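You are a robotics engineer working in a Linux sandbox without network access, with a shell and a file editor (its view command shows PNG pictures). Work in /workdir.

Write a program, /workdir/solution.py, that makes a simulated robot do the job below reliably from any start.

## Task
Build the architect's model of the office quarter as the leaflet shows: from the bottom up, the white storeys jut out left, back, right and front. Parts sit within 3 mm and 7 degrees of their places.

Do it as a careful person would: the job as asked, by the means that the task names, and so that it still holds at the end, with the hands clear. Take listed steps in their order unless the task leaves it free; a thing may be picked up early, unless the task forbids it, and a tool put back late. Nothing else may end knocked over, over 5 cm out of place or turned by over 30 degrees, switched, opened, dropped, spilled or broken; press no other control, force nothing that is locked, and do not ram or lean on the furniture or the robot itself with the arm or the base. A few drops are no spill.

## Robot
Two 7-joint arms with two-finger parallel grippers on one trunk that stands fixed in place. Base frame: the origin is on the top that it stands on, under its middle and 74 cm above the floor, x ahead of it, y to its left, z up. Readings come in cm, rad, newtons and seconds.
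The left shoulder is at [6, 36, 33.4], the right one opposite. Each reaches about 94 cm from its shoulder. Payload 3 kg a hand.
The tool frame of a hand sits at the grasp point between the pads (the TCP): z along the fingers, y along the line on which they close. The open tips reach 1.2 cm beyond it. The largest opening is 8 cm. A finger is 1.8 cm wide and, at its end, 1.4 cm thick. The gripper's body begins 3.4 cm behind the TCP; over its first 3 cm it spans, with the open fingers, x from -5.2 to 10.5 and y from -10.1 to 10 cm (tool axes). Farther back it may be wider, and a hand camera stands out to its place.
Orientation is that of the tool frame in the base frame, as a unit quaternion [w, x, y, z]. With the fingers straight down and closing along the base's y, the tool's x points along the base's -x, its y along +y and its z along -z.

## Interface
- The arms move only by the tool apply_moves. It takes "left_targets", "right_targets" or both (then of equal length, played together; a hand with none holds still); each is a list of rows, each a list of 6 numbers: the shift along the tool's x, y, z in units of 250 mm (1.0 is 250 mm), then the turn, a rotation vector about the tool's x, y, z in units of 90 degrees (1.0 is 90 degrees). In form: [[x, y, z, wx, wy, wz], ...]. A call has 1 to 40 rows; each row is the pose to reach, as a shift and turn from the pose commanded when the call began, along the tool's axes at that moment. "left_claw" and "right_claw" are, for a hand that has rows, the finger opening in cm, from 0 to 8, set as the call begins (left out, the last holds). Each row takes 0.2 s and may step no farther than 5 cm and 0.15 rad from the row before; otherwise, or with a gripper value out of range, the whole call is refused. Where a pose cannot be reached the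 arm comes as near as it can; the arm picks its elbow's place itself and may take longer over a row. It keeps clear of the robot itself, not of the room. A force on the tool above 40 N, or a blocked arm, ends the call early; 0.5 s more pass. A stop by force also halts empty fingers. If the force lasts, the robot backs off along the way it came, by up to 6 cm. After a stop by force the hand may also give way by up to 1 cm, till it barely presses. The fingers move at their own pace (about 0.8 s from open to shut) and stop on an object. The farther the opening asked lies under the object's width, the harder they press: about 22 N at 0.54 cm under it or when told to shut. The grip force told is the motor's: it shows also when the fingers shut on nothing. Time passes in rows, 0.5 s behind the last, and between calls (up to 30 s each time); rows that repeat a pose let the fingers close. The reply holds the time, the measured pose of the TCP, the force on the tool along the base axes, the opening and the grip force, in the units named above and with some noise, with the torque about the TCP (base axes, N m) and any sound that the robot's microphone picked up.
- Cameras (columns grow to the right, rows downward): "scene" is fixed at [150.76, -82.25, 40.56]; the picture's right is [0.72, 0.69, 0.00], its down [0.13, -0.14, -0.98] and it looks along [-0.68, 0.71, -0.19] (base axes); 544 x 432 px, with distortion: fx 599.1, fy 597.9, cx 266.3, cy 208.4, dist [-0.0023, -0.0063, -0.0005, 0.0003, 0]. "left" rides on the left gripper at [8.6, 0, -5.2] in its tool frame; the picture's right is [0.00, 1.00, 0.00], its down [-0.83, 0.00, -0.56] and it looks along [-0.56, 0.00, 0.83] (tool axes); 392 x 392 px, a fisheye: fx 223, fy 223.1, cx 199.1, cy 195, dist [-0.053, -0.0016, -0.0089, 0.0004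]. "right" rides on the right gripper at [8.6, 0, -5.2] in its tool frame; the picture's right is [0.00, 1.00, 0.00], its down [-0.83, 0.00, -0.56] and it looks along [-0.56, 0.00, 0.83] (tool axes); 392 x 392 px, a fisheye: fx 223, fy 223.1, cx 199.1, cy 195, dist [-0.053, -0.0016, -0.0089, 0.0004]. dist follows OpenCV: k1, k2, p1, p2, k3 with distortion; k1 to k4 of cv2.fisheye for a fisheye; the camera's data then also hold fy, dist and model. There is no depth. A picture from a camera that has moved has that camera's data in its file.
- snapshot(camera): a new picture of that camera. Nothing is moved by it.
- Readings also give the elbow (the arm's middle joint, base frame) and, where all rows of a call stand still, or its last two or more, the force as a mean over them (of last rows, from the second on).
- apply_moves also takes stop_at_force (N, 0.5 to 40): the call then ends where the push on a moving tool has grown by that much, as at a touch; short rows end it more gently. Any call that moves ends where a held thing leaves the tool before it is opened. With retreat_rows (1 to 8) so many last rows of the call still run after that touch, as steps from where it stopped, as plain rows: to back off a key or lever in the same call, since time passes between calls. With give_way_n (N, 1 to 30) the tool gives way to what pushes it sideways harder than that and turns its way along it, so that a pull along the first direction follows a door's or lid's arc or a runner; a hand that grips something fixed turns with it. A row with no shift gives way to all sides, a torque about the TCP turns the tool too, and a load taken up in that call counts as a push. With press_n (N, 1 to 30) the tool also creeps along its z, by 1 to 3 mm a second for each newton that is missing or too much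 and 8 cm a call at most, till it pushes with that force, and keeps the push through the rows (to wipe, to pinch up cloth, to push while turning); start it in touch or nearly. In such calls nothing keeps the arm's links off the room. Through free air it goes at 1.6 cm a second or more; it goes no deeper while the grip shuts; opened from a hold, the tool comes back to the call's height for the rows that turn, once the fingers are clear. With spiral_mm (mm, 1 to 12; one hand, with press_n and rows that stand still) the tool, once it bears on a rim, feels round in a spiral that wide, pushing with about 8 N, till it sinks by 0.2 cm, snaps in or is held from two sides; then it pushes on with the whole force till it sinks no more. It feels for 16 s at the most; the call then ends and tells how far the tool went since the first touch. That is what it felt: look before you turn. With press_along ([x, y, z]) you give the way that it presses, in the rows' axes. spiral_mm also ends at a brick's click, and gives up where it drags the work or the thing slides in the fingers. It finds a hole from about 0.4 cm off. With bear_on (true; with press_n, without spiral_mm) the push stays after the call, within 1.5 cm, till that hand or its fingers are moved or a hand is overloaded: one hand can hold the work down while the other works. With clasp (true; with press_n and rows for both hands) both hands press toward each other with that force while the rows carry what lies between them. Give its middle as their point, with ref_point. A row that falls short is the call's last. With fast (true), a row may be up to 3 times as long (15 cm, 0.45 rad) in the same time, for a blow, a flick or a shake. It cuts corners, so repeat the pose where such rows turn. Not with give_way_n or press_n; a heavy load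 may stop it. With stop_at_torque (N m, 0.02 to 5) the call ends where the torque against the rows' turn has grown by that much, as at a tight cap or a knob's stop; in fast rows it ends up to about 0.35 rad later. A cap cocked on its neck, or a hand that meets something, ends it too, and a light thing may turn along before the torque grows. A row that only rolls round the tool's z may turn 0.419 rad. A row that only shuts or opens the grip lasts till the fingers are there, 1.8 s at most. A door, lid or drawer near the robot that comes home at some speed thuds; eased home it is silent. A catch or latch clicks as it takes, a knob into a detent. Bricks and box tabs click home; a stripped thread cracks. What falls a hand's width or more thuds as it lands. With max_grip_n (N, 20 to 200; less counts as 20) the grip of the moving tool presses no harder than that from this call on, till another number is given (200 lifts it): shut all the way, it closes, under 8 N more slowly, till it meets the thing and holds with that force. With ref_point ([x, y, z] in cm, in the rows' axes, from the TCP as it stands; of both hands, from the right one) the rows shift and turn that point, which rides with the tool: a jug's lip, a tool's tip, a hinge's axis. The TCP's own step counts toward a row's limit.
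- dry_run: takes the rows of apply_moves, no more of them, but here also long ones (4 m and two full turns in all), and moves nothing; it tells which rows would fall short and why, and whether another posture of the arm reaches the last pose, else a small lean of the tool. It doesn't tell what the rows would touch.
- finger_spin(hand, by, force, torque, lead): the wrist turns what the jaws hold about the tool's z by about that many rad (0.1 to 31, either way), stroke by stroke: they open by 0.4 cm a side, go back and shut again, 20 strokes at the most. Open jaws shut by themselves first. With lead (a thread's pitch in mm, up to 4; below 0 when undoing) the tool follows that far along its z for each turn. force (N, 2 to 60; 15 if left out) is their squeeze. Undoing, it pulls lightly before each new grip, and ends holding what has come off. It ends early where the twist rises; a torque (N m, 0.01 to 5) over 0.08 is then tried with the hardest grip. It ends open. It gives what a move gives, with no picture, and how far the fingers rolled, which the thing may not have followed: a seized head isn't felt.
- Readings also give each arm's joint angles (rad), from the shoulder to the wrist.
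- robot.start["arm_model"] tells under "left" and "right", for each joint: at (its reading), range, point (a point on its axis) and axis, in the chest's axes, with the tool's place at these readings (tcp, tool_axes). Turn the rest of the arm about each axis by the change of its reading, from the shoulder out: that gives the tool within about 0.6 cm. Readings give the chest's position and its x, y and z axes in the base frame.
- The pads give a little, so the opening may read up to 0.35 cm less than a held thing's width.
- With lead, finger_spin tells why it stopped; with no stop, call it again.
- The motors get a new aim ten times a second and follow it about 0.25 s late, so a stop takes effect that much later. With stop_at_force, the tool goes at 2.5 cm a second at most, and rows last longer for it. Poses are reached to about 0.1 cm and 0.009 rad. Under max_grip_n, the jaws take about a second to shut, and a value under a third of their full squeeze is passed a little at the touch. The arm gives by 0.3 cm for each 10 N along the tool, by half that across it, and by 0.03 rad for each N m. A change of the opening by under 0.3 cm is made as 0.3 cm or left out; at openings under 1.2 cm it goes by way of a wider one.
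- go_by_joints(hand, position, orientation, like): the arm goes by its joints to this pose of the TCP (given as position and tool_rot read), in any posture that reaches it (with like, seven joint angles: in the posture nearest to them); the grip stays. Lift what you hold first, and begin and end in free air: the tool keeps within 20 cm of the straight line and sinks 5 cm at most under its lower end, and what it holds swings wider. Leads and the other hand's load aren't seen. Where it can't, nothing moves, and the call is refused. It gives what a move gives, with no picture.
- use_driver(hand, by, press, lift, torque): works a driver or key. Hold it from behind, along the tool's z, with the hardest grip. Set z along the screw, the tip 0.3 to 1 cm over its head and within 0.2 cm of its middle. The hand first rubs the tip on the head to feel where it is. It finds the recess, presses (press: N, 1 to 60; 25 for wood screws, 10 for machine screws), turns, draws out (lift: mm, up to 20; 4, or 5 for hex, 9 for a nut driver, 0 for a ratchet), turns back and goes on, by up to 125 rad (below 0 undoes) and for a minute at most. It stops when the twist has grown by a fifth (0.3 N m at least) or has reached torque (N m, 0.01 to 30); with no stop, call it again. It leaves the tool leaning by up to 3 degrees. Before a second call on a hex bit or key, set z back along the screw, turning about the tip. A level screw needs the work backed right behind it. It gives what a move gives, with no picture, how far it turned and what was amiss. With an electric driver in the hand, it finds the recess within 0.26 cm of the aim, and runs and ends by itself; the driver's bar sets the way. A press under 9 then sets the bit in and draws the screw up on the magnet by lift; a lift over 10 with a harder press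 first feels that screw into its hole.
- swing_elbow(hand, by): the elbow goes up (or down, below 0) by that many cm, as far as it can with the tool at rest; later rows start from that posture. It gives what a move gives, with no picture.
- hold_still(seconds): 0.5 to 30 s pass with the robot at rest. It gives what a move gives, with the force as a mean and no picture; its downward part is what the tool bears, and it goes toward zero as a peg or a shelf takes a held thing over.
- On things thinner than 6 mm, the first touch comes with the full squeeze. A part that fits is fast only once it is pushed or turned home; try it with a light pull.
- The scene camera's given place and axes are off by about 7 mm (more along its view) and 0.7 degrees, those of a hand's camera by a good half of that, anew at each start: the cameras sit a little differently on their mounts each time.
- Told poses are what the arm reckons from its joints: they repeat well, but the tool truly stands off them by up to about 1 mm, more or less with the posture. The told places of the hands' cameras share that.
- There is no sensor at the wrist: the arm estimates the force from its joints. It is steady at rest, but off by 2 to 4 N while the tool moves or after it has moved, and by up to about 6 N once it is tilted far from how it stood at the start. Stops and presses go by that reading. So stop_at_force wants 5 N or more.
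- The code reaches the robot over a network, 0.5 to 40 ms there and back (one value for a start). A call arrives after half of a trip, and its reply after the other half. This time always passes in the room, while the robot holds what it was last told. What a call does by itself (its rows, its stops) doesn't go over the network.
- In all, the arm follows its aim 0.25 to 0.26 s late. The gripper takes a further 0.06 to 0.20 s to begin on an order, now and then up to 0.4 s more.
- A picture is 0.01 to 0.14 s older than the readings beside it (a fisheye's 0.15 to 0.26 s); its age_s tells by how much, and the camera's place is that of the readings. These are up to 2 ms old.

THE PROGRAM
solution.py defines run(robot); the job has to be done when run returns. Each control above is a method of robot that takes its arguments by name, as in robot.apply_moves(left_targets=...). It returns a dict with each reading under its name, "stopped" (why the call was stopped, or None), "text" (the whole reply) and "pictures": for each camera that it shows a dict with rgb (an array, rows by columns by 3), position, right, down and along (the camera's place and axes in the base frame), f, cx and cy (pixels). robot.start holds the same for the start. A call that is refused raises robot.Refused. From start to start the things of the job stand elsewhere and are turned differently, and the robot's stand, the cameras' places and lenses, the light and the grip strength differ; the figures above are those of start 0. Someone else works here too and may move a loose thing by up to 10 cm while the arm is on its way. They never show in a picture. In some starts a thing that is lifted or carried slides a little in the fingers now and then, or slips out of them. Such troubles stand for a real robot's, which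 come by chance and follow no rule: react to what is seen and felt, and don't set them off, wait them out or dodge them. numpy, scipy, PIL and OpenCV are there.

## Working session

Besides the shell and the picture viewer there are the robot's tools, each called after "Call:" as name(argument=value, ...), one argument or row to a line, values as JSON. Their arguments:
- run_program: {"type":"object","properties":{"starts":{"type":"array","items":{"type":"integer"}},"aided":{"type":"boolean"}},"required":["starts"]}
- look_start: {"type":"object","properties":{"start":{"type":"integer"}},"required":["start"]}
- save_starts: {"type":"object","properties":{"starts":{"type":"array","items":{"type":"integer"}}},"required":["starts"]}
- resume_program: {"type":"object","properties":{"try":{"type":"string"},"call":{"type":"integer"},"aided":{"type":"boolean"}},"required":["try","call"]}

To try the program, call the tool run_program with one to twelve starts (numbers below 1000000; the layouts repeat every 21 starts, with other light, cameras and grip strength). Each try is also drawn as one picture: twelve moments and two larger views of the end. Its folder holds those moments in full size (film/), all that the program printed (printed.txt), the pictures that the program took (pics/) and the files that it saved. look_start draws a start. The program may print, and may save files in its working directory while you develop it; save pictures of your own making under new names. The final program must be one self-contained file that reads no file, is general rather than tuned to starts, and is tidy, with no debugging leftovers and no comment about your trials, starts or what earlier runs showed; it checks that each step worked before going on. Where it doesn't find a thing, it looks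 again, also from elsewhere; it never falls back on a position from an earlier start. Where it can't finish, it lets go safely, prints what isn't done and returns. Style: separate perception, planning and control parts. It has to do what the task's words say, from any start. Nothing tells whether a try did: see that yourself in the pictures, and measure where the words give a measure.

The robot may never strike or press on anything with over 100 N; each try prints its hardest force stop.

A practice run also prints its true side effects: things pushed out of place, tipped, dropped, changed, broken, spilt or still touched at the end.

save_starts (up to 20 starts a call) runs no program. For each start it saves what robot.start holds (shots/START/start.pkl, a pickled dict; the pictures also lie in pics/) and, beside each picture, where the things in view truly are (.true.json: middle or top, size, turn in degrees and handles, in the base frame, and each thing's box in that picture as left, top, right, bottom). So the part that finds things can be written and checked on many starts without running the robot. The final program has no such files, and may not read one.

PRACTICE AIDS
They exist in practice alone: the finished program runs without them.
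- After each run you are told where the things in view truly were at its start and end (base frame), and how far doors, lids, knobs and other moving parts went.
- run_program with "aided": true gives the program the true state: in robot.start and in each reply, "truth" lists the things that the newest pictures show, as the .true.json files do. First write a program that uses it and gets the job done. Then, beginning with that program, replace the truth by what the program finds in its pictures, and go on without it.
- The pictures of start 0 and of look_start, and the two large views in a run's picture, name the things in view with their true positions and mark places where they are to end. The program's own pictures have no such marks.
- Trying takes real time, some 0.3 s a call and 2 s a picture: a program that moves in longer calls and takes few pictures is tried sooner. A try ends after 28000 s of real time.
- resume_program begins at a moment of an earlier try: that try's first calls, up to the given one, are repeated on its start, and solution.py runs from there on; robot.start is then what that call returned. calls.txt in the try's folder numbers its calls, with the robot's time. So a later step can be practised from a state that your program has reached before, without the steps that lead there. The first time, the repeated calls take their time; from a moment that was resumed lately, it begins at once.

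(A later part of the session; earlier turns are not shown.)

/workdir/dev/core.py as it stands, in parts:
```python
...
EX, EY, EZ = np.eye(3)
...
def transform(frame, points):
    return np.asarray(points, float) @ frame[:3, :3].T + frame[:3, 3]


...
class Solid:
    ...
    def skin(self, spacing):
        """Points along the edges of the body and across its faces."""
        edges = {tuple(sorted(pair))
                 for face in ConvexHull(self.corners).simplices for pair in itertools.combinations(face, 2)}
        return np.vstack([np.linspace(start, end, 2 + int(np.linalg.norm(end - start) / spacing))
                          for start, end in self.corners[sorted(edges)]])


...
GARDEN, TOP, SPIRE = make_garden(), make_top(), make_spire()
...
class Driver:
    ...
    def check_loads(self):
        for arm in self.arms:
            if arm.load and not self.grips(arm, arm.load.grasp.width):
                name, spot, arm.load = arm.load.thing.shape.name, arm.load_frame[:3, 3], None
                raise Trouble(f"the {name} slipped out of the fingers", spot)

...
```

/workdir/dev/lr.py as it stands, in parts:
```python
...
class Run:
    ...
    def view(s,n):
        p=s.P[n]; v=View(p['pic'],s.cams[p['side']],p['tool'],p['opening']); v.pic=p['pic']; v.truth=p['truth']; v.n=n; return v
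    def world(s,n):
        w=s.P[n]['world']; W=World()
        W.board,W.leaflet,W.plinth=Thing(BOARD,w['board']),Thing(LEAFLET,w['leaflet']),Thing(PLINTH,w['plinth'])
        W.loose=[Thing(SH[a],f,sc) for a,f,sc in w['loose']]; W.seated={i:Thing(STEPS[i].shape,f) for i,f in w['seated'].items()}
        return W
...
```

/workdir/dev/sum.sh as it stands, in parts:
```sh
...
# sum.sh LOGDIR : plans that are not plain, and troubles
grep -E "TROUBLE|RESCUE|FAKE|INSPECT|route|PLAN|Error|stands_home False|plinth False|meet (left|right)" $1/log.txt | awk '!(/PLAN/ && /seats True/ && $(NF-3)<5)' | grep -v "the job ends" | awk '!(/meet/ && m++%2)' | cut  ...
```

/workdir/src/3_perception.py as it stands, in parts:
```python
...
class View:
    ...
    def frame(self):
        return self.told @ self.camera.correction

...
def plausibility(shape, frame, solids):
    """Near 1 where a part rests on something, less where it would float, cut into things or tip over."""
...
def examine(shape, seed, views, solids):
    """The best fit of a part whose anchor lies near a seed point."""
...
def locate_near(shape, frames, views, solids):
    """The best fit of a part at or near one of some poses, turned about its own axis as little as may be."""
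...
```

View /tmp/a.png

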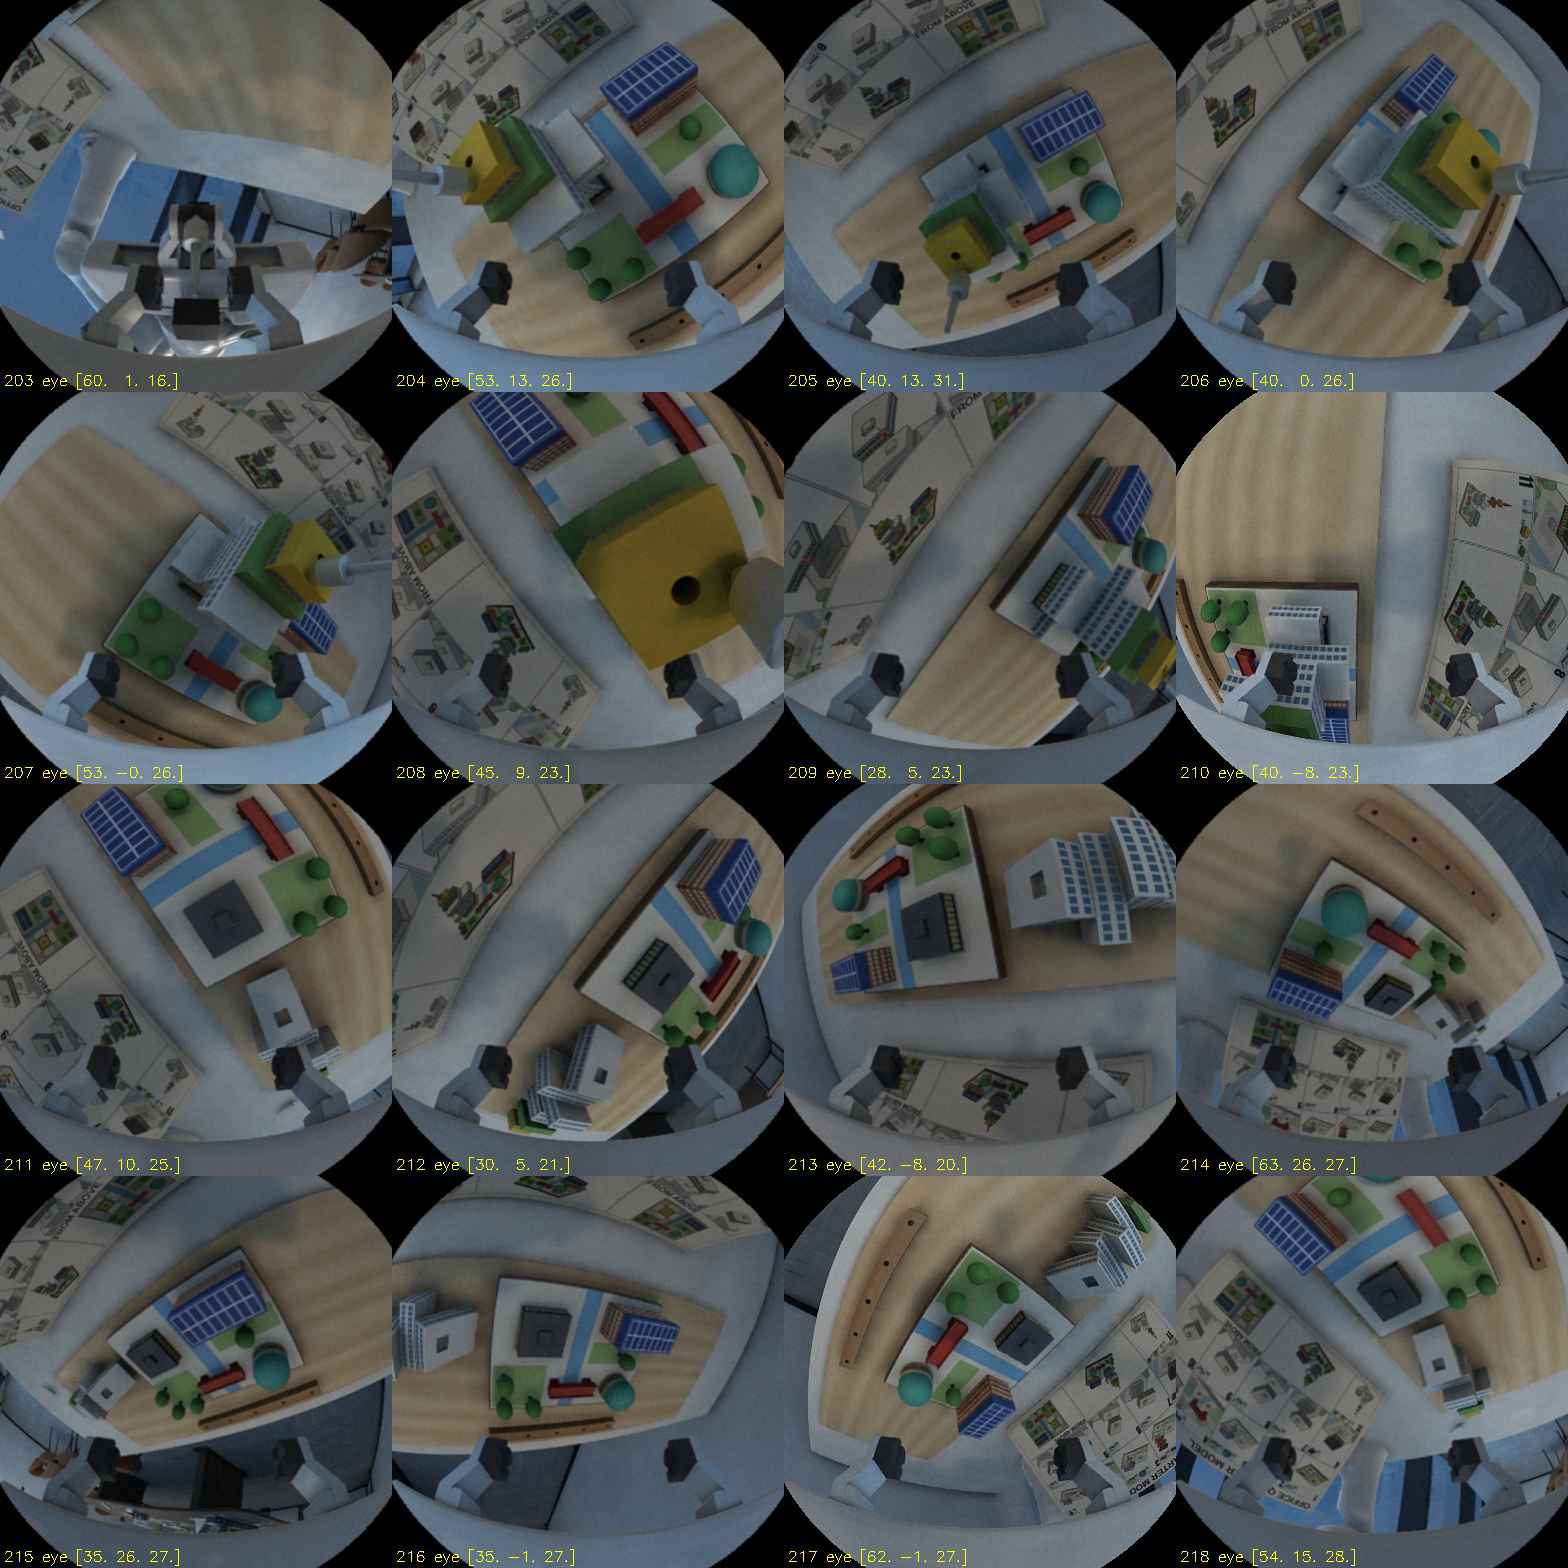

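```bash
cd /workdir; grep -H "TROUBLE.*slipped" runs/0{11,12,13,14,15,16,17,18,19,24,27}_*/log.txt 2>/dev/null | sed 's/runs\///; s/\/log.txt//; s/TROUBLE the//; s/slipped out of the fingers//' | cut -c1-110; echo; for d in runs/02[012]_*; do echo -n "$d: "; grep -c "slipped" $d/printed.txt; done | tr '\n' ' '
```

```text
011_start2:[3472 c532 p143]  tower top  [44.44  3.69 19.47]
012_start15:[867 c106 p38]  solar roof  [51.15 33.5   9.38]
012_start17:[1411 c167 p59]  solar roof  [48.82 42.8   9.59]
012_start17:[2696 c342 p106]  tree  [52.89 39.07  5.1 ]
012_start17:[3342 c467 p137]  storey  [54.74 -4.97 12.06]
012_start17:[3553 c506 p148]  storey  [ 53.24 -10.22  12.  ]
012_start18:[1248 c151 p53]  solar roof  [49.   39.89  9.49]
012_start20:[2211 c318 p88]  storey  [ 56.09 -19.11   9.59]
024_start1029:[234 c100 p38]  wing floor  [55.11 43.47  9.43]
024_start1029:[425 c202 p69]  solar roof  [44.53 27.35  9.72]
024_start1029:[1397 c756 p218]  storey  [44.59 -7.25 11.88]
024_start1029:[1505 c813 p233]  roof garden  [ 54.98 -14.24   4.09]
024_start1030:[647 c322 p117]  dome  [70.5  10.32  4.06]
024_start1030:[1208 c658 p204]  storey  [57.02 -8.4   9.35]
024_start1030:[1264 c691 p213]  storey  [ 49.94 -15.97   4.51]
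024_start1030:[1501 c801 p244]  roof garden  [46.97 -8.24  4.23]
024_start1030:[2516 c1239 p389]  storey  [54.84 36.84  4.4 ]
024_start1031:[1654 c789 p225]  tree  [48.   20.31  4.05]
024_start1034:[371 c175 p59]  round hall  [56.62 38.05 12.64]
024_start1034:[490 c241 p77]  footbridge  [40.16 35.02  4.39]
027_start1028:[601 c232 p71]  tree  [ 57.45 -29.02   3.56]
027_start1028:[2645 c1129 p324]  tower top  [48.52 -2.8  18.53]
027_start1028:[3247 c1366 p382]  roof garden  [53.18 -9.82 15.72]
027_start1030:[386 c125 p43]  solar roof  [48.08 47.44  4.19]
027_start1030:[857 c362 p104]  tree  [59.17 27.83 11.43]
027_start1030:[2093 c885 p249]  tower top  [48.14 14.22 13.07]
027_start1036:[851 c383 p117]  tree  [56.26  2.57  9.27]
027_start1036:[2234 c915 p274]  lobby block  [45.36  6.65  6.16]
027_start1036:[2818 c1120 p342]  storey  [52.22 36.67 10.14]
027_start1036:[3238 c1245 p372]  tower top  [ 45.53 -20.36  16.14]
027_start1036:[3652 c1368 p414]  wing floor  [42.96 19.46  5.7 ]
027_start1036:[3735 c1392 p422]  wing floor  [ 58.06 -12.66   7.11]
027_start1036:[6398 c2447 p744]  wing floor  [45.24 21.73 11.27]
027_start1037:[495 c201 p67]  dome  [49.48 27.01  9.44]
027_start1037:[1854 c778 p234]  storey  [40.14  0.76 14.73]

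runs/020_start1008: runs/020_start1009: runs/020_start1010: runs/020_start1011: runs/020_start1012: runs/020_start1013: runs/020_start1014: runs/020_start1015: runs/020_start1016: runs/020_start1017: runs/021_start1018: 0 runs/021_start1019: 0 runs/021_start1020: 2 runs/021_start1021: 0 runs/021_start1022: 0 runs/021_start1023: 0 runs/021_start1024: 0 runs/021_start1025: 0 runs/021_start1026: 1 runs/021_start1027: 0 runs/022_start1028: 1 runs/022_start1029: 1 runs/022_start1030: 2 runs/022_start1031: 0 runs/022_start1032: 0 runs/022_start1033: 2 runs/022_start1034: 0 runs/022_start1035: 0 runs/022_start1036: 1 runs/022_start1037: 2 grep: runs/020_start1008/printed.txt: No such file or directory
grep: runs/020_start1009/printed.txt: No such file or directory
grep: runs/020_start1010/printed.txt: No such file or directory
grep: runs/020_start1011/printed.txt: No such file or directory
grep: runs/020_start1012/printed.txt: No such file or directory
grep: runs/020_start1013/printed.txt: No such file or directory
grep: runs/020_start1014/printed.txt: No such file or directory
grep: runs/020_start1015/printed.txt: No such file or directory
grep: runs/020_start1016/printed.txt: No such file or directory
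grep: runs/020_start1017/printed.txt: No such file or directory
```

```bash
cd /workdir; sed -n '/^class World/,$p' src/3_perception.py
```

```text
class World:
    """What is known of the things on the table: the layout, the loose parts and the model so far."""

    def __init__(self):
        self.board = self.leaflet = self.plinth = None
        self.loose, self.seated, self.phantoms, self.lost = [], {}, [], []
        self.leaning = set()

    @property
    def things(self):
        return [thing for thing in (self.board, self.leaflet, self.plinth, *self.seated.values(), *self.loose) if thing]

    def solids(self, without=None):
        return [solid for thing in self.things if thing is not without for solid in thing.body.solids]

    def unseat(self, index):
        self.leaning.discard(index)
        return self.seated.pop(index)

    def stack_tops(self):
        """The seated steps that carry no other part yet."""
        return sorted(set(self.seated) - {STEPS[index].carrier for index in self.seated})

    def burden(self, index):
        """How many seated parts rest on a step's part."""
        return sum(1 + self.burden(other) for other in self.seated if STEPS[other].carrier == index)

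    @contextlib.contextmanager
    def without(self, steps):
        """Supposes for a while that some steps were not seated."""
        seated = self.seated
        self.seated = {index: thing for index, thing in seated.items() if index not in steps}
        try:
            yield
        finally:
            self.seated = seated

    def loose_at(self, shape, spot):
        """The loose part of a shape that lies at a spot, or None."""
        return next((thing for thing in self.loose
                     if thing.shape is shape and np.linalg.norm(thing.centre - spot) < 2.0), None)

    def near_model(self, point):
        return bool(self.seated) and self.plinth.body.distances(np.array([[*point[:2], PLINTH_TOP]]), 5.0)[0] < 5.0

    def place(self, index):
        return self.plinth.frame @ STEPS[index].place

    def find_layout(self, views, middle):
        """Finds the plinth, the board and the leaflet in pictures from high up. Tells whether it did."""
        level = belief((3, 3, 0.05), (0.1, 0.1, 5))
        plinth = scan(PLINTH, yaws(3), (*middle, BOARD_TOP + PLINTH.anchor[2]), (15, 24), views, [], level)
        if plinth.score < 0.75 * DOUBTFUL:
            return False
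        self.plinth = Thing(PLINTH, plinth.frame)
        for camera in {view.camera for view in views}:
            camera.take_white(plinth.frame, views)
        across = np.vstack([yaws(1.5, 66, 115), yaws(1.5, -114, -65)])
        under = (*self.plinth.centre[:2], BOARD.anchor[2])
        board = scan(BOARD, across, under, (9, 15), views, self.plinth.body.solids, level)
        self.board = Thing(BOARD, board.frame)
        self.turn_board(views)
        behind = self.board.centre * (1, 1, 0) + (-24, 0, LEAFLET_FOOT)
        leaflet = scan(LEAFLET, yaws(2, 60, 121) @ LEAFLET_LEAN, behind, (9, 27), views, [],
                       belief((3, 3, 0.1), (1, 1, 5)))
        self.leaflet = Thing(LEAFLET, leaflet.frame)
        return min(board.score, leaflet.score) > DOUBTFUL / 2

    def turn_board(self, views):
        """Turns the board, whose outline is the same both ways round, so that most of its rack is borne out."""
        fits = [fit(BOARD, self.board.frame @ pose(rotation=rotation), views, self.solids(self.board),
                    belief((0.5, 0.5, 0.05), (0.1, 0.1, 1)), (5, 3, 2)) for rotation in yaws(180)]
        self.board.move_to(max(fits, key=lambda result: result.score * result.seen).frame)

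    def calibrate(self, views):
        self.plinth.move_to(calibrate(self.plinth.frame, views, []))
        for camera in {view.camera for view in views}:
            camera.take_white(self.plinth.frame, views)

    def track_layout(self, views):
        """Refits the board and the leaflet. Their edges are easily mixed up, so the fit starts from many shifts."""
        for thing, lean, steps, across in ((self.board, 0.1, 10, [-0.4, 0.4]), (self.leaflet, 1.0, 2, [-0.6, 0, 0.6])):
            prior, solids = belief((0.5, 0.5, 0.05), (lean, lean, 1)), self.solids(thing)
            starts = [shifted(thing.frame @ pose(0.7 * step * EX), shift * EX)
                      for step in range(-steps, steps + 1) for shift in across]
            thing.move_to(best_of(fit(thing.shape, start, views, solids, prior, (5, 3, 2)) for start in starts).frame)
        self.turn_board(views)

    def move_plinth(self, frame):
        change = frame @ inverse(self.plinth.frame)
        for thing in [self.plinth, *self.seated.values()]:
            thing.move_to(change @ thing.frame)

    def track_plinth(self, views, hiding=()):
        """Refits the plinth, and the model with it, if enough of it is in sight. False if it is not where it was."""
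        level = pose((*self.plinth.frame[:2, 3], BOARD_TOP), turn(EZ, heading(self.plinth.frame[:3, 0])))
        result = fit(PLINTH, level, views, self.solids(self.plinth) + list(hiding),
                     belief((0.4, 0.4, 0.08), (0.12, 0.12, 1.5)))
        if result.score > DOUBTFUL and result.seen > 30:
            self.move_plinth(result.frame)
        return result.score > DOUBTFUL or result.seen < 60

    def find_plinth(self, views):
        middle = (*self.plinth.frame[:2, 3], BOARD_TOP + PLINTH.anchor[2])
        result = scan(PLINTH, yaws(3), middle, 12, views, [], belief((3, 3, 0.05), (0.1, 0.1, 5)))
        if result.score > DOUBTFUL:
            self.move_plinth(result.frame)
        return self.track_plinth(views)

    def track(self, thing, views, hiding=(), slack=0.3):
        """Refits a part that is thought not to have moved, or only a little."""
        shape, solids = thing.shape, self.solids(thing) + list(hiding)
        lean = 4 if shape.is_peg else 1.5
        prior = belief((slack, slack, 0.06), (lean, lean, 5))
        result = fit(shape, thing.frame, views, solids, prior)
        if result.score < 0.7 * thing.score and result.seen > 5 and slack > 0.2:
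            rotations = yaws(5, -20, 21) @ thing.frame[:3, :3]
            scores, anchors = best_poses(shape, rotations, [transform(thing.frame, shape.anchor)], 1.2, 0.15, views)
            start = anchored(shape, anchors[scores.argmax()], rotations[scores.argmax()])
            nudged = fit(shape, start, views, solids, prior)
            if nudged.score > max(1.3 * result.score, 0.7 * thing.score) and nudged.seen > 0.6 * result.seen:
                return nudged
        return result

    def track_loose(self, views, target=None):
        """Refits the loose parts that the views show well, and returns those that are gone, after dropping them.

        A part that was thought gone before, and was found at the same place again, is given up less readily.
        """
        gone = []
        for thing in self.loose:
            near = [view for view in best_views(views, thing.centre, self.solids(thing), 3)
                    if np.linalg.norm(view.eye - thing.centre) < 27]
            if thing is target:
                near = views
            if near:
                result = self.track(thing, near)
                least = min(0.55 * thing.score, DOUBTFUL) * 0.6 ** count_alike(self.lost, thing.shape, thing.frame)
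                if result.score < least and (thing is target or result.seen > 15):
                    gone.append(thing)
                elif thing is target or result.score > 0.85 * thing.score:
                    thing.move_to(result.frame)
        self.loose = [thing for thing in self.loose if thing not in gone]
        self.lost += gone
        return gone

    def forget(self, thing):
        """Drops a loose part that could not be taken. A find at the same place counts for less from now on."""
        self.loose.remove(thing)
        self.phantoms.append(thing)

    def credit(self, shape, result):
        """A find; unless it is sure, with its score lowered for each time that no such part could be taken there."""
        misses = count_alike(self.phantoms, shape, result.frame) if result.score < SURE else 0
        return result._replace(score=result.score * 0.85 ** misses)

    def missing(self, held=()):
        """How many parts of each kind are not accounted for."""
        known = [thing.shape for thing in [*self.loose, *self.seated.values(), *held]]
        return {shape: count - known.count(shape) for shape, count in KIT.items() if count > known.count(shape)}

    def aim(self, index):
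        """Where to seat a step's part: at its place, but within the play of its socket on the carrier."""
        step, place = STEPS[index], self.place(index)
        if step.carrier is None:
            return place
        carrier = self.seated[step.carrier].frame
        offset = (carrier[:3, 3] - self.place(step.carrier)[:3, 3]) * (1, 1, 0)
        play = 0.0 if step.shape.is_peg else 0.08
        return shifted(place, unit(offset) * max(np.linalg.norm(offset) - play, 0))

    def righting(self, index, frame):
        """The turn about its hole that brings the crown of a step's tree from a frame to right above the hole."""
        pivot = self.place(index)[:3, 3] + 0.65 * TREE_DEPTH * EZ
        rotation = rotation_onto(unit(transform(frame, TREE.anchor) - pivot), EZ)
        return pose(pivot - rotation @ pivot, rotation)

    def undone(self):
        return [index for index in range(len(STEPS)) if index not in self.seated or index in self.leaning]

    def open_steps(self):
        """The steps that are not done and have their carrier, in their order."""
        return [index for index in self.undone() if STEPS[index].carrier in (None, *self.seated)]

    def misfit(self, index, frame):
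        """How far, in cm and degrees, a pose is from a step's place."""
        shape, place = STEPS[index].shape, self.place(index)
        points = [shape.centre, shape.anchor]
        distance = np.linalg.norm(transform(frame, points) - transform(place, points), axis=1).max()
        if shape.is_round:
            return distance, degrees_between(frame[:3, 2], place[:3, 2])
        turns = Rotation.from_matrix((inverse(frame) @ place @ shape.symmetries)[:, :3, :3])
        return distance, np.degrees(turns.magnitude().min())


def measure_held(shape, expected, view, solids, as_taken, height_known=False):
    """Fits a part between the fingers. It may have slid or swung there, or still sit as it was taken.

    The larger a slip, the better it has to explain the picture; more so for the spire, which mirrors its surroundings.
    """
    axes, tilt = view.tool[:3, :3], 4 if shape.is_peg else 1.5

    def best_from(starts, shift, swing, reaches):
        prior = belief(shift, (tilt, swing, tilt), axes) + belief((9, 9, 0.02 if height_known else 9), 90)
        return best_of(fit(shape, start, [view], solids, prior, reaches) for start in starts)

    def slipped(asides, drops, swings):
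        return [twisted(expected, np.r_[aside * axes[:, 0] - drop * EZ, np.radians(swing) * axes[:, 1]],
                        view.tool[:3, 3])
                for aside, drop, swing in itertools.product(asides, [0] if height_known else drops, swings)]

    best, first = (best_from([start], (0.15, 0.05, 0.08), tilt + 1, (5, 3, 2, 2)) for start in (expected, as_taken))
    if first.score > 1.1 * best.score and not height_known:
        best = first
    least = max(best.score, DOUBTFUL / 2) * (1.35 if shape is SPIRE else 1)
    long_slides = [] if shape.is_peg else slipped([0], (1.2, 1.6, 2.0, 2.4), (0, -8, 8))
    slips = [(slipped([0], (0, 0.4, 0.8), [0]) + slipped((-0.6, 0.6), [0], [0]), 5, 1.25 * least),
             (slipped([0], (0, 0.4, 0.8), (-12, 12)) + long_slides, 12, 1.45 * least),
             (slipped((0, -0.8, 0.8, -1.6, 1.6), (0, 0.7), (0, -25, 25, -50, 50)), 12, max(1.6 * least, LIKELY))]
    for starts, swing, enough in slips[:2 if best.score > DOUBTFUL else 3]:
        slid = best_from(starts, (0.4, 0.06, 0.4), swing, (7, 4, 3, 2, 2))
        if slid.score > max(enough, 1.15 * best.score):
            best = slid
    return best
```

```bash
cd /workdir; grep -n "PLAN spire\|TROUBLE.*spire\|^      spire\|==== step 17" -A0 runs/027_start1036/log.txt | grep -v '^--' | cut -c1-150 | sed -n 8,100p; tail -25 runs/027_start1036/printed.txt | cut -c1-200
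```

```text
875:      spire 0.28 [37.64  0.14  0.43] lean 91.6 yaw -179.8 
895:      spire 0.28 [37.64  0.14  0.43] lean 91.6 yaw -179.8  
913:      spire 0.28 [37.64  0.14  0.43] lean 91.6 yaw -179.8  
925:      spire 0.28 [37.64  0.14  0.43] lean 91.6 yaw -179.8  
937:      spire 0.28 [37.64  0.14  0.43] lean 91.6 yaw -179.8  
949:      spire 0.28 [37.64  0.14  0.43] lean 91.6 yaw -179.8  
1307:[3284 c1269 p380] ==== step 17 spire
1346:[3414 c1306 p396] ==== step 17 spire
1349:[3420 c1306 p396] PLAN spire cost 20.8 seats False 0.9s
1352:[3420 c1306 p396] PLAN spire cost 20.8 seats False 5.7s
1358:[3429 c1307 p396] ==== step 17 spire
1371:[3472 c1309 p397] TROUBLE the spire is not where it was [39.86 17.27  3.82]
1384:      spire 0.28 [28.92 23.54  1.74] lean 93.1 yaw 0.5 
1427:      spire 0.28 [29.15 23.5   1.68] lean 92.0 yaw -2.3  
1530:[3892 c1467 p445] ==== step 17 spire
1553:      spire 0.23 [37.22 13.03  0.83] lean 90.6 yaw 1.2 
1561:[4021 c1532 p469] ==== step 17 spire
1611:      spire 0.24 [37.3   9.58  0.96] lean 90.8 yaw 179.0 
1616:[4192 c1590 p493] ==== step 17 spire
1701:[4326 c1657 p514] ==== step 17 spire
1739:[4461 c1705 p533] ==== step 17 spire
1828:[4750 c1792 p551] PLAN spire cost 8.2 seats False 0.6s
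1840:[4776 c1804 p553] TROUBLE the fingers did not close on the spire [46.05  0.99  3.08]
2095:[5297 c2039 p621] ==== step 17 spire
2142:[5456 c2080 p630] PLAN spire cost 9.1 seats False 0.7s
2150:[5473 c2091 p632] TROUBLE the fingers did not close on the spire [40.01 17.13  3.43]
2165:      spire 0.28 [29.11 22.88  2.32] lean 103.8 yaw -0.9 
2251:[5717 c2189 p664] ==== step 17 spire
2303:[5899 c2265 p691] ==== step 17 spire
2349:[6110 c2356 p725] ==== step 17 spire
2460:[6436 c2463 p751] PLAN spire cost 10.1 seats False 0.5s
2470:[6449 c2475 p753] TROUBLE the fingers did not close on the spire [39.9  20.79  3.5 ]
2489:      spire 0.27 [29.11 22.67  1.96] lean 99.0 yaw -6.3 
lower wing floor: it is in the way and comes off for a while.
Moving the spire: the fingers did not close on the spire.
solar roof: it is in the way and comes off for a while.
upper wing floor: it is in the way and comes off for a while.
lower wing floor: it is in the way and comes off for a while.
tower top: it is in the way and comes off for a while.
roof garden: it is in the way and comes off for a while.
storey jutting front: it is in the way and comes off for a while.
storey jutting right: it is in the way and comes off for a while.
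Moving the wing floor: the wing floor slipped out of the fingers.
Moving the spire: the fingers did not close on the spire.
tree 1: it does not sit right.
lower wing floor: the lower wing floor would not go home.
solution.py", line 2384, in travel
    stopped = self.play(arm, tools + (tools[-1:] or [arm.tool]) * 2, opening)
  File "solution.py", line 2370, in play
    stopped = self.command("apply_moves", **{f"{arm.side}_targets": rows.tolist()}, **options)
  File "solution.py", line 2352, in command
    reply = getattr(self.robot, name)(**arguments)
  File "solution.py", line 3229, in f
    if DBG['calls'] > 2600 or time.time() - DBG['t0'] > 9000: raise RuntimeError('debug limit')
                                                              ^^^^^^^^^^^^^^^^^^^^^^^^^^^^^^^^^
RuntimeError: debug limit

6713 s, 2601 calls, 793 pictures
```

```bash
cd /workdir; sed -n '/^def settle/,/^class World/p' src/3_perception.py; grep -n "SPIRE" src/2_kit.py | head -20
```

```text
def settle(shape, frame, views, solids, reaches=(4, 3, 2, 2)):
    """Fits a loose part, both freely and as resting on what is under it, and takes the likelier."""
    def rated(result, bonus=1.0):
        return result._replace(score=result.score * plausibility(shape, result.frame, solids) * bonus)

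    free = fit(shape, frame, views, solids, belief(0.7, 12), reaches)
    marked = turned_by_marks(shape, free.frame, views, solids)
    fits = [rated(free if np.allclose(marked, free.frame)
                  else fit(shape, marked, views, solids, belief(0.7, 12), (3, 2)))]
    level = levelled(shape, fits[0].frame)
    for start, lean in [(fits[0].frame, 5)] + [(level, 0.1)] * (level is not None):
        grounds = [0, BOARD_TOP, BOARD_TOP + PLINTH_TOP] + [RACK_TOP - TREE_DEPTH] * (shape.is_peg and start is level)
        for rise in np.subtract(grounds, transform(start, shape.skin)[:, 2].min()):
            if abs(rise) < 0.5:
                prior = belief((0.7, 0.7, 0.03), (lean, lean, 12))
                resting = fit(shape, raised(start, rise), views, solids, prior, (3, 2))
                fits.append(rated(resting, 1.06 + 0.08 * shape.is_peg if start is level else 1.02))
    return best_of(fits)


def distinct_best(shape, rotations, scores, degrees, count):
    """Indices of the best scores, with rotations that differ by so much, or give another outline."""
    scores, least = scores.copy(), max(0.06, 0.8 * scores.max())
    while count > 0 and scores.max() > least:
        index, count = scores.argmax(), count - 1
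        yield index
        cosines = np.einsum("rij,ij->rj", rotations, rotations[index])
        scores[(cosines[:, 2] if shape.is_round else np.abs(cosines).min(1)) > np.cos(np.radians(degrees))] = 0


def guesses(shape, seed, views):
    """Likely poses of a part whose anchor lies near a seed point, the best first."""
    rotations = rest_rotations(shape)
    scores, anchors = best_poses(shape, rotations, [seed + EZ * z for z in (-0.9, 0, 0.9)], 1.5, 0.3, views[:3])
    for index in distinct_best(shape, rotations, scores, 30, 3):
        turned = np.vstack([LEANS @ turn(EZ, yaw) @ rotations[index] for yaw in (-6, 0, 6)])
        levels = [anchors[index] + EZ * z for z in (-0.6, -0.3, 0, 0.3, 0.6)]
        fine, places = best_poses(shape, turned, levels, 0.45, 0.15, views[:3])
        for best in distinct_best(shape, turned, fine, 10, 3):
            yield anchored(shape, places[best], turned[best])


def examine(shape, seed, views, solids):
    """The best fit of a part whose anchor lies near a seed point."""
    views = best_views(views, seed + EZ, solids, 4)
    fits = []
    for frame in guesses(shape, seed, views) if len(views) > 1 else ():
        fits.append(settle(shape, frame, views, solids))
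        best = best_of(fits)
        likeness = max(result.edges * np.sqrt(result.colour) for result in fits)
        if best.score > SURE + (0.25 if shape.is_peg else 0.05) or likeness < DOUBTFUL - 0.2 + 0.06 * min(len(fits), 4):
            break
    if not fits or best.score < DOUBTFUL / 2:
        return None
    others = [settle(shape, frame, views, solids, (3, 2)) for frame in lookalikes(shape, best.frame)]
    return max([best, *others], key=lambda result: result.score * (1.15 if result.frame[2, 2] > 0.8 else 1))


def locate_near(shape, frames, views, solids):
    """The best fit of a part at or near one of some poses, turned about its own axis as little as may be."""
    anchor = transform(frames[0], shape.anchor)
    best = best_of(fit(shape, frame, views, solids, belief(0.3, 4)) for frame in frames)
    for shift in (0 * EX, EX, -EX, EY, -EY):
        if best.score <= SURE:
            best = best_of([best, examine(shape, anchor + 2 * shift, views, solids)])
    variants = best.frame @ shape.symmetries
    return best._replace(frame=variants[np.einsum("rij,ij->r", variants[:, :3, :3], frames[0][:3, :3]).argmax()])


class Search:
    """Looks for parts at the points of a space, in a set of views."""

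    def __init__(self, world, views, points):
        self.world, self.views, self.points = world, views, points
        self.sights = []
        for view in views:
            near = np.flatnonzero(unit(view.eye - points)[:, 2] > 0.7)
            near = near[view.sees(points[near])]
            weights = np.linalg.norm(points[near] - view.eye, axis=1) ** -4.0
            self.sights.append((near, np.rint(view.project(points[near])).astype(int), weights))

    def promise(self, shape):
        known = [thing for thing in self.world.things if thing is not self.world.board]
        total, weight = np.zeros((2, len(self.points)))
        for view, (near, pixels, weights) in zip(self.views, self.sights):
            view.paint_maps.clear()
            total[near] += weights * view.seed_map(shape, known)[pixels[:, 1], pixels[:, 0]]
            weight[near] += weights
        return total / (weight + 40.0 ** -4)

    def find(self, shape, count):
        """Poses for parts of a kind apart from what is known, the best first. It stops once count of them are sure."""
        promise, solids = self.promise(shape), self.world.solids()
        index = np.flatnonzero(promise > 0.15 * promise.max())
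        promise, points = promise[index], self.points[index]
        for solid in solids:
            promise[solid.distance(points) < 0.3] = 0
        found, reach = [], 1.6 + 0.5 * shape.solids[0].radius
        for tried in range(45 + 10 * count):
            enough = SURE if tried < 14 + 6 * count else LIKELY
            if not promise.any() or sum(result.score > enough for result in found) >= count:
                break
            seed = points[promise.argmax()]
            promise[np.abs(points - seed).max(1) < 1.6] = 0
            result = examine(shape, seed, self.views, solids)
            result = result and self.world.credit(shape, result)
            if result is None or result.score < DOUBTFUL / 2:
                promise[np.linalg.norm((points - seed)[:, :2], axis=1) < reach] *= 0.7
            if result is None or result.score < DOUBTFUL:
                continue
            rivals = [other for other in found if same_place(shape, result.frame, other.frame)]
            if all(result.score > other.score for other in rivals):
                found = [other for other in found if not any(other is rival for rival in rivals)] + [result]
            gaps = shape.solids[0].distance(transform(inverse(result.frame), points))
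            promise[gaps < 2.0] *= 0.5 if rivals or result.score > SURE else 0.8
            promise[gaps < 1.0] *= result.score < SURE
        return sorted(found, key=lambda result: -result.score)


def beyond_doubt(shape, result):
    """Whether a find needs no closer look. From afar, round parts' slants and blocks' sockets are hard to tell."""
    if shape.is_peg:
        return shape is not SPIRE and result.score > SURE + 0.1
    return result.frame[2, 2] > 0.8 and result.score > SURE + 0.1 * shape.is_round


def same_place(shape, frame, other):
    """Whether two parts of a kind would cut into each other."""
    core = shape.anchor + 0.6 * (shape.solids[0].corners - shape.anchor)
    return shape.solids[0].distance(transform(inverse(other) @ frame, core)).min() < 0


def count_alike(things, shape, frame):
    """How many of the things are of a shape and at about a pose."""
    return sum(thing.shape is shape and same_place(shape, frame, thing.frame) for thing in things)


def scan(shape, rotations, middle, reach, views, solids, prior):
    """The best fit of a large thing whose anchor lies at the height of a middle, and within reach of it."""
    rough = []
    for square in grid(middle, reach, 3.0):
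        scores, anchors = best_poses(shape, rotations, [square], 1.2, 0.6, views)
        rough += [(scores[index], anchored(shape, anchors[index], rotations[index]))
                  for index in np.argsort(-scores)[:2]]
    starts = [frame for _, frame in sorted(rough, key=lambda entry: -entry[0])[:20]]
    return best_of(fit(shape, start, views, solids, prior, (8, 6, 4, 3, 2, 2)) for start in starts)


class Thing:
    """A shape at a pose, with the score of the fit that put it there and how often it has been set down."""

    def __init__(self, shape, frame, score=SURE):
        self.shape, self.score, self.moves = shape, score, 0
        self.move_to(frame)

    def move_to(self, frame):
        self.frame = pose(frame[:3, 3], Rotation.from_matrix(frame[:3, :3]).as_matrix())
        self.body, self.centre = self.shape.body.placed(self.frame), transform(self.frame, self.shape.centre)


class World:
184:TREE_DEPTH, BRIDGE_DEPTH, SPIRE_DEPTH = 1.1, 1.1, 0.9
374:GARDEN, TOP, SPIRE = make_garden(), make_top(), make_spire()
378:SINKING = {TREE: TREE_DEPTH, BRIDGE: BRIDGE_DEPTH, SPIRE: SPIRE_DEPTH}
403:                       ("roof garden", GARDEN, 0), ("tower top", TOP, 0), ("spire", SPIRE, 0)])
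411:       for shape in (WING, ROOF, DOME, BRIDGE, TOP, GARDEN, TREE, LOBBY, HALL, STOREY, SPIRE)}
```

```bash
cd /workdir/dev; grep -n "DOUBTFUL, \|DOUBTFUL =" ../src/*.py | head -3; sed -n '/^def plausibility/,/^def settle/p' ../src/3_perception.py; sed -n '/^def make_spire/,/^$/p;/^def block_of_points/,/^$/p' ../src/*.py; cat lr.py scene.py edit.py; cat > t_perch.py <<'E'
from scene import *
r=Run('027_start1036'); w=r.world(204); views=[r.view(n) for n in range(204,208)]
w.loose=[]
solids=w.solids()
aim=w.aim(17); print(aim[:3,3], SPIRE.anchor, SPIRE.radius, SPIRE.skin[:,2].max())
for dz in (0,1):
  res=examine(SPIRE, transform(aim,SPIRE.anchor)+dz*EZ, views, solids)
  print(res and (res.score, res.frame[:3,3], res.frame[:3,2], plausibility(SPIRE,res.frame,solids)))
res=locate_near(SPIRE,[aim],views,solids); print(res.score,res.frame[:3,3],res.frame[:3,2])
E
python3 t_perch.py
```

```text
../src/3_perception.py:9:SURE, LIKELY, DOUBTFUL = 0.45, 0.36, 0.22
def plausibility(shape, frame, solids):
    """Near 1 where a part rests on something, less where it would float, cut into things or tip over."""
    points = transform(frame, np.r_[shape.skin, [shape.anchor]])
    gaps = Body(solids + TABLE.solids).distances(points)
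    floating, cutting = max(gaps.min() - 0.1, 0), max(-gaps.min() - 0.15, 0)
    support = cv2.convexHull(points[gaps < max(gaps.min(), 0) + 0.2, :2].astype(np.float32))
    tipping = max(-cv2.pointPolygonTest(support, tuple(points[-1, :2]), True) - 0.3, 0)
    return ((0.5 + 0.5 * np.exp(-(floating / 0.4) ** 2)) * (0.8 + 0.2 * np.exp(-(tipping / 0.4) ** 2))
            * np.exp(-(cutting / 0.6) ** 2))


def levelled(shape, frame):
    """The pose turned so that the part lies on a face or stands, if it nearly does; else None."""
    axis = 2 if shape.is_round else np.abs(frame[2, :3]).argmax()
    up = frame[:3, axis] * np.sign(frame[2, axis])
    if degrees_between(up, EZ) > (50 if shape.is_round else 8):
        return None
    return anchored(shape, transform(frame, shape.anchor), rotation_onto(up, EZ) @ frame[:3, :3])


def top_patch(shape, frame, view, solids):
    """The brightness of an upright block's top, in a square round its stud; None if that is not seen well."""
    points = transform(frame, grid(2 * shape.anchor * EZ, 1.2, 0.15))
    ray = view.eye - points.mean(0)
    is_close = np.linalg.norm(ray) <= 32 and degrees_between(ray, frame[:3, 2]) <= 55
    if not is_close or view.sees(points[::6], solids).mean() < 0.9:
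        return None
    return view.tones(view.project(points).reshape(17, 17, 2))[..., 0]


def turned_by_marks(shape, frame, views, solids):
    """A level block's pose, turned so that its stud or its dark socket is where the views show one."""
    def turned(frame, axis):
        return frame @ anchored(shape, shape.anchor, turn(axis, 180))

    def roughness(patch):
        patch = cv2.GaussianBlur(patch, (0, 0), 0.7)
        return np.log(sum(np.mean(np.diff(patch, 2, axis) ** 2) for axis in (0, 1)) + 1e-9) / 2

    def darkness(patch):
        return np.percentile(np.r_[patch[[0, -1]], patch.T[[0, -1]]], 40) - np.percentile(patch[4:-4, 4:-4], 80)

    if shape not in BLOCKS or abs(frame[2, 2]) < 0.7:
        return frame
    upright = frame if frame[2, 2] > 0 else turned(frame, EX)
    ends = [upright, turned(upright, EZ)][:2 if shape.symmetry == 1 else 1]
    rows = [[top_patch(shape, end, view, solids) for end in ends] for view in views]
    rows = [row for row in rows if all(patch is not None for patch in row)]
    if not rows:
        return frame
    end = int(np.mean([roughness(row[-1]) - roughness(row[0]) for row in rows]) > 0.5)
    is_over = np.median([darkness(row[end]) for row in rows]) > 0.25 if len(rows) > 1 else frame[2, 2] < 0
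    return turned(ends[end], EX) if is_over else ends[end]


def settle(shape, frame, views, solids, reaches=(4, 3, 2, 2)):
def block_of_points(middle, reach, top):
    """Points that fill the space over a level square, or rectangle, up to a height."""
    return np.vstack([grid((*middle[:2], z), reach, 0.75) for z in np.arange(0.9, top, 0.9)])

def make_spire():
    shape = Shape("spire", 0, 0.25)
    shape.add_round([(0.7, 0.9), (0.7, 2.3)], "mirror")
    shape.add_round(PEG_TIP + [(PEG_RADIUS, 0.9)], "mirror")
    shape.add_round([(PEG_RADIUS, 2.3), (0.16, 5.6)], "mirror")
    shape.add_rim(0.7, 2.3, "steel", "mirror")
    shape.add_spots([point for point, _, _ in shape.ring((0, 0, 2.3), 0.48)], EZ, "steel")
    shape.grips = [Grip((0, 0, 1.8), None, 1.4, 0, (0, 0.45)), Grip((0, 0, 2.1), None, 1.4, 0.7, (0, 0.45)),
                   Grip((0, 0, 3.4), None, 0.47, 1.5, (0, 0.45)), Grip((0, 0, -0.2), None, 0.54, 2.0, (0, 0.45)),
                   Grip((0, 0, 1.6), None, 1.4, 1.5, (0.45, 0.7), False),
                   Grip((0, 0, 3.4), None, 0.47, 3.0, (0.7,), False),
                   Grip((0, 0, 4.6), None, 0.4, 3.0, (0, 0.45, 0.7), False),
                   Grip((0, 0, 2.8), EZ, 5.6, 6.0, (0, 0.6), False),
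                   Grip((0, 0, 1.6), turn(EX, 40) @ EY, 2.25, 6.0, (0.45, 0.7), False)]
    return shape.finish("steel")

from data import *
SH={s.name:s for s in KIT}
class R: pass
def arms_of(s=0):
    r=R(); r.start=pickle.load(open(f'/workdir/shots/{s}/start.pkl','rb')); return Driver(r).arms
class Run:
    def __init__(s,d,cal=-1):
        s.d=d if d[0]=='/' else '/workdir/runs/'+d; s.P=[pickle.load(open(f,'rb')) for f in sorted(glob.glob(s.d+'/v*.pkl'))]
        s.cams={'left':Camera(),'right':Camera()}
        for p in s.P:
            s.cams[p['side']].correction=p['correction']; s.cams[p['side']].white=p['white']
            for k,(c,w) in p.get('cams',{}).items(): s.cams[k].correction,s.cams[k].white=c,w
    def view(s,n):
        p=s.P[n]; v=View(p['pic'],s.cams[p['side']],p['tool'],p['opening']); v.pic=p['pic']; v.truth=p['truth']; v.n=n; return v
    def world(s,n):
        w=s.P[n]['world']; W=World()
        W.board,W.leaflet,W.plinth=Thing(BOARD,w['board']),Thing(LEAFLET,w['leaflet']),Thing(PLINTH,w['plinth'])
        W.loose=[Thing(SH[a],f,sc) for a,f,sc in w['loose']]; W.seated={i:Thing(STEPS[i].shape,f) for i,f in w['seated'].items()}
        return W
    def planner(s,n):
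        W=s.world(n); arms=arms_of()
        for a in arms:
            q=s.P[n]['arms'][a.side]; a.tool,a.joints,a.opening=q['tool'],q['joints'],q['opening']; a.camera=s.cams[a.side]
            if q["load"]: g=Grasp(SH[q["load"][0]],*q["load"][1:]); a.load=Load(Thing(SH[q["load"][0]],a.tool@inverse(q["load"][1])),g,g)
        return W,arms,Planner(W,arms)
    def show(s,ns,k=2,box=None,cols=3,wn=None):
        ims=[]
        for n in ns:
            W=s.world(wn if wn is not None else min(n+1,len(s.P)-1)); it=[(t.shape,t.frame) for t in W.loose+list(W.seated.values())+[W.plinth]]
            for q in s.P[n]['arms'].values():
                if q['load']: it.append((SH[q['load'][0]],q['tool']@inverse(q['load'][1])))
            im=overlay(s.view(n),it,k,box); cv2.putText(im,str(n),(3,14),0,.5,(255,255,255)); ims.append(im)
        vis.sheet(ims,cols)
from lr import *
def base_world(upto,name='found_009_start0',skip=None):
    """World with the first steps seated and the other parts where they start; skip: a step whose part is left out."""
    f=pickle.load(open(f'/workdir/dev/{name}.pkl','rb'))
    W=World(); W.board,W.leaflet,W.plinth=Thing(BOARD,f['board']),Thing(LEAFLET,f['leaflet']),Thing(PLINTH,f['plinth'])
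    W.loose=[Thing(SH[a],fr,sc) for a,fr,sc in f['loose']]; origin=None
    for i in range(upto+(skip is not None)):
        t=next((t for t in W.loose if t.shape is STEPS[i].shape),None)
        if t: W.loose.remove(t)
        if i<upto: W.seated[i]=Thing(STEPS[i].shape,W.place(i))
        else: origin=t
    return W,origin
def parked_arms():
    arms=arms_of()
    for a in arms:
        a.tool=a.commanded=a.parking; a.joints=a.postures(a.tool[None])[0][0]
    return arms
if __name__=='__main__':
    W,o=base_world(2,skip=2)
    print('plinth',W.plinth.frame[:3,3],heading(W.plinth.frame[:3,0]),'board',W.board.frame[:3,3],'leaflet',W.leaflet.frame[:3,3],heading(W.leaflet.frame[:3,0]))
    for t in W.loose+[o]: print(t.shape.name,t.centre.round(1))
    W.loose.append(Thing(ROOF,pose((43.3,30.3,BOARD_TOP),turn(EZ,-10))))
    P=Planner(W,parked_arms()); t=time.time(); p=P.plan_step(2); print(p and (p.cost,p.thing.shape.name,p.seats),time.time()-t)
    W.seated.pop(1); p=P.plan_set_down(W.loose[-1]); print('without upper floor',p and p.cost)
K='/workdir/src/2_kit.py'; P='/workdir/src/4_planning.py'; J='/workdir/src/6_job.py'; V='/workdir/src/3_perception.py'; C='/workdir/src/5_control.py'; G='/workdir/src/1_geometry.py'; D='/workdir/dev/debug.py'
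def sub(p,old,new,n=1):
    s=open(p).read(); assert s.count(old)>=1,(p,old); open(p,'w').write(s.replace(old,new) if n==0 else s.replace(old,new,n))
def between(p,a,b,new):
    s=open(p).read(); i=s.index(a); j=s.index(b,i) if b else len(s); open(p,'w').write(s[:i]+new+s[j:])
[45.496  6.647 17.565] [0.  0.  1.6] 2.8045677028732965 5.6
(np.float64(0.36702309637398167), array([46.777,  6.336, 18.557]), array([0., 0., 1.]), np.float64(1.0))
(np.float64(0.3756542531609986), array([46.777,  6.331, 18.557]), array([0.001, 0.001, 1.   ]), np.float64(1.0))
0.3699786126147524 [46.774  6.343 18.554] [ 0.001 -0.003  1.   ]
```

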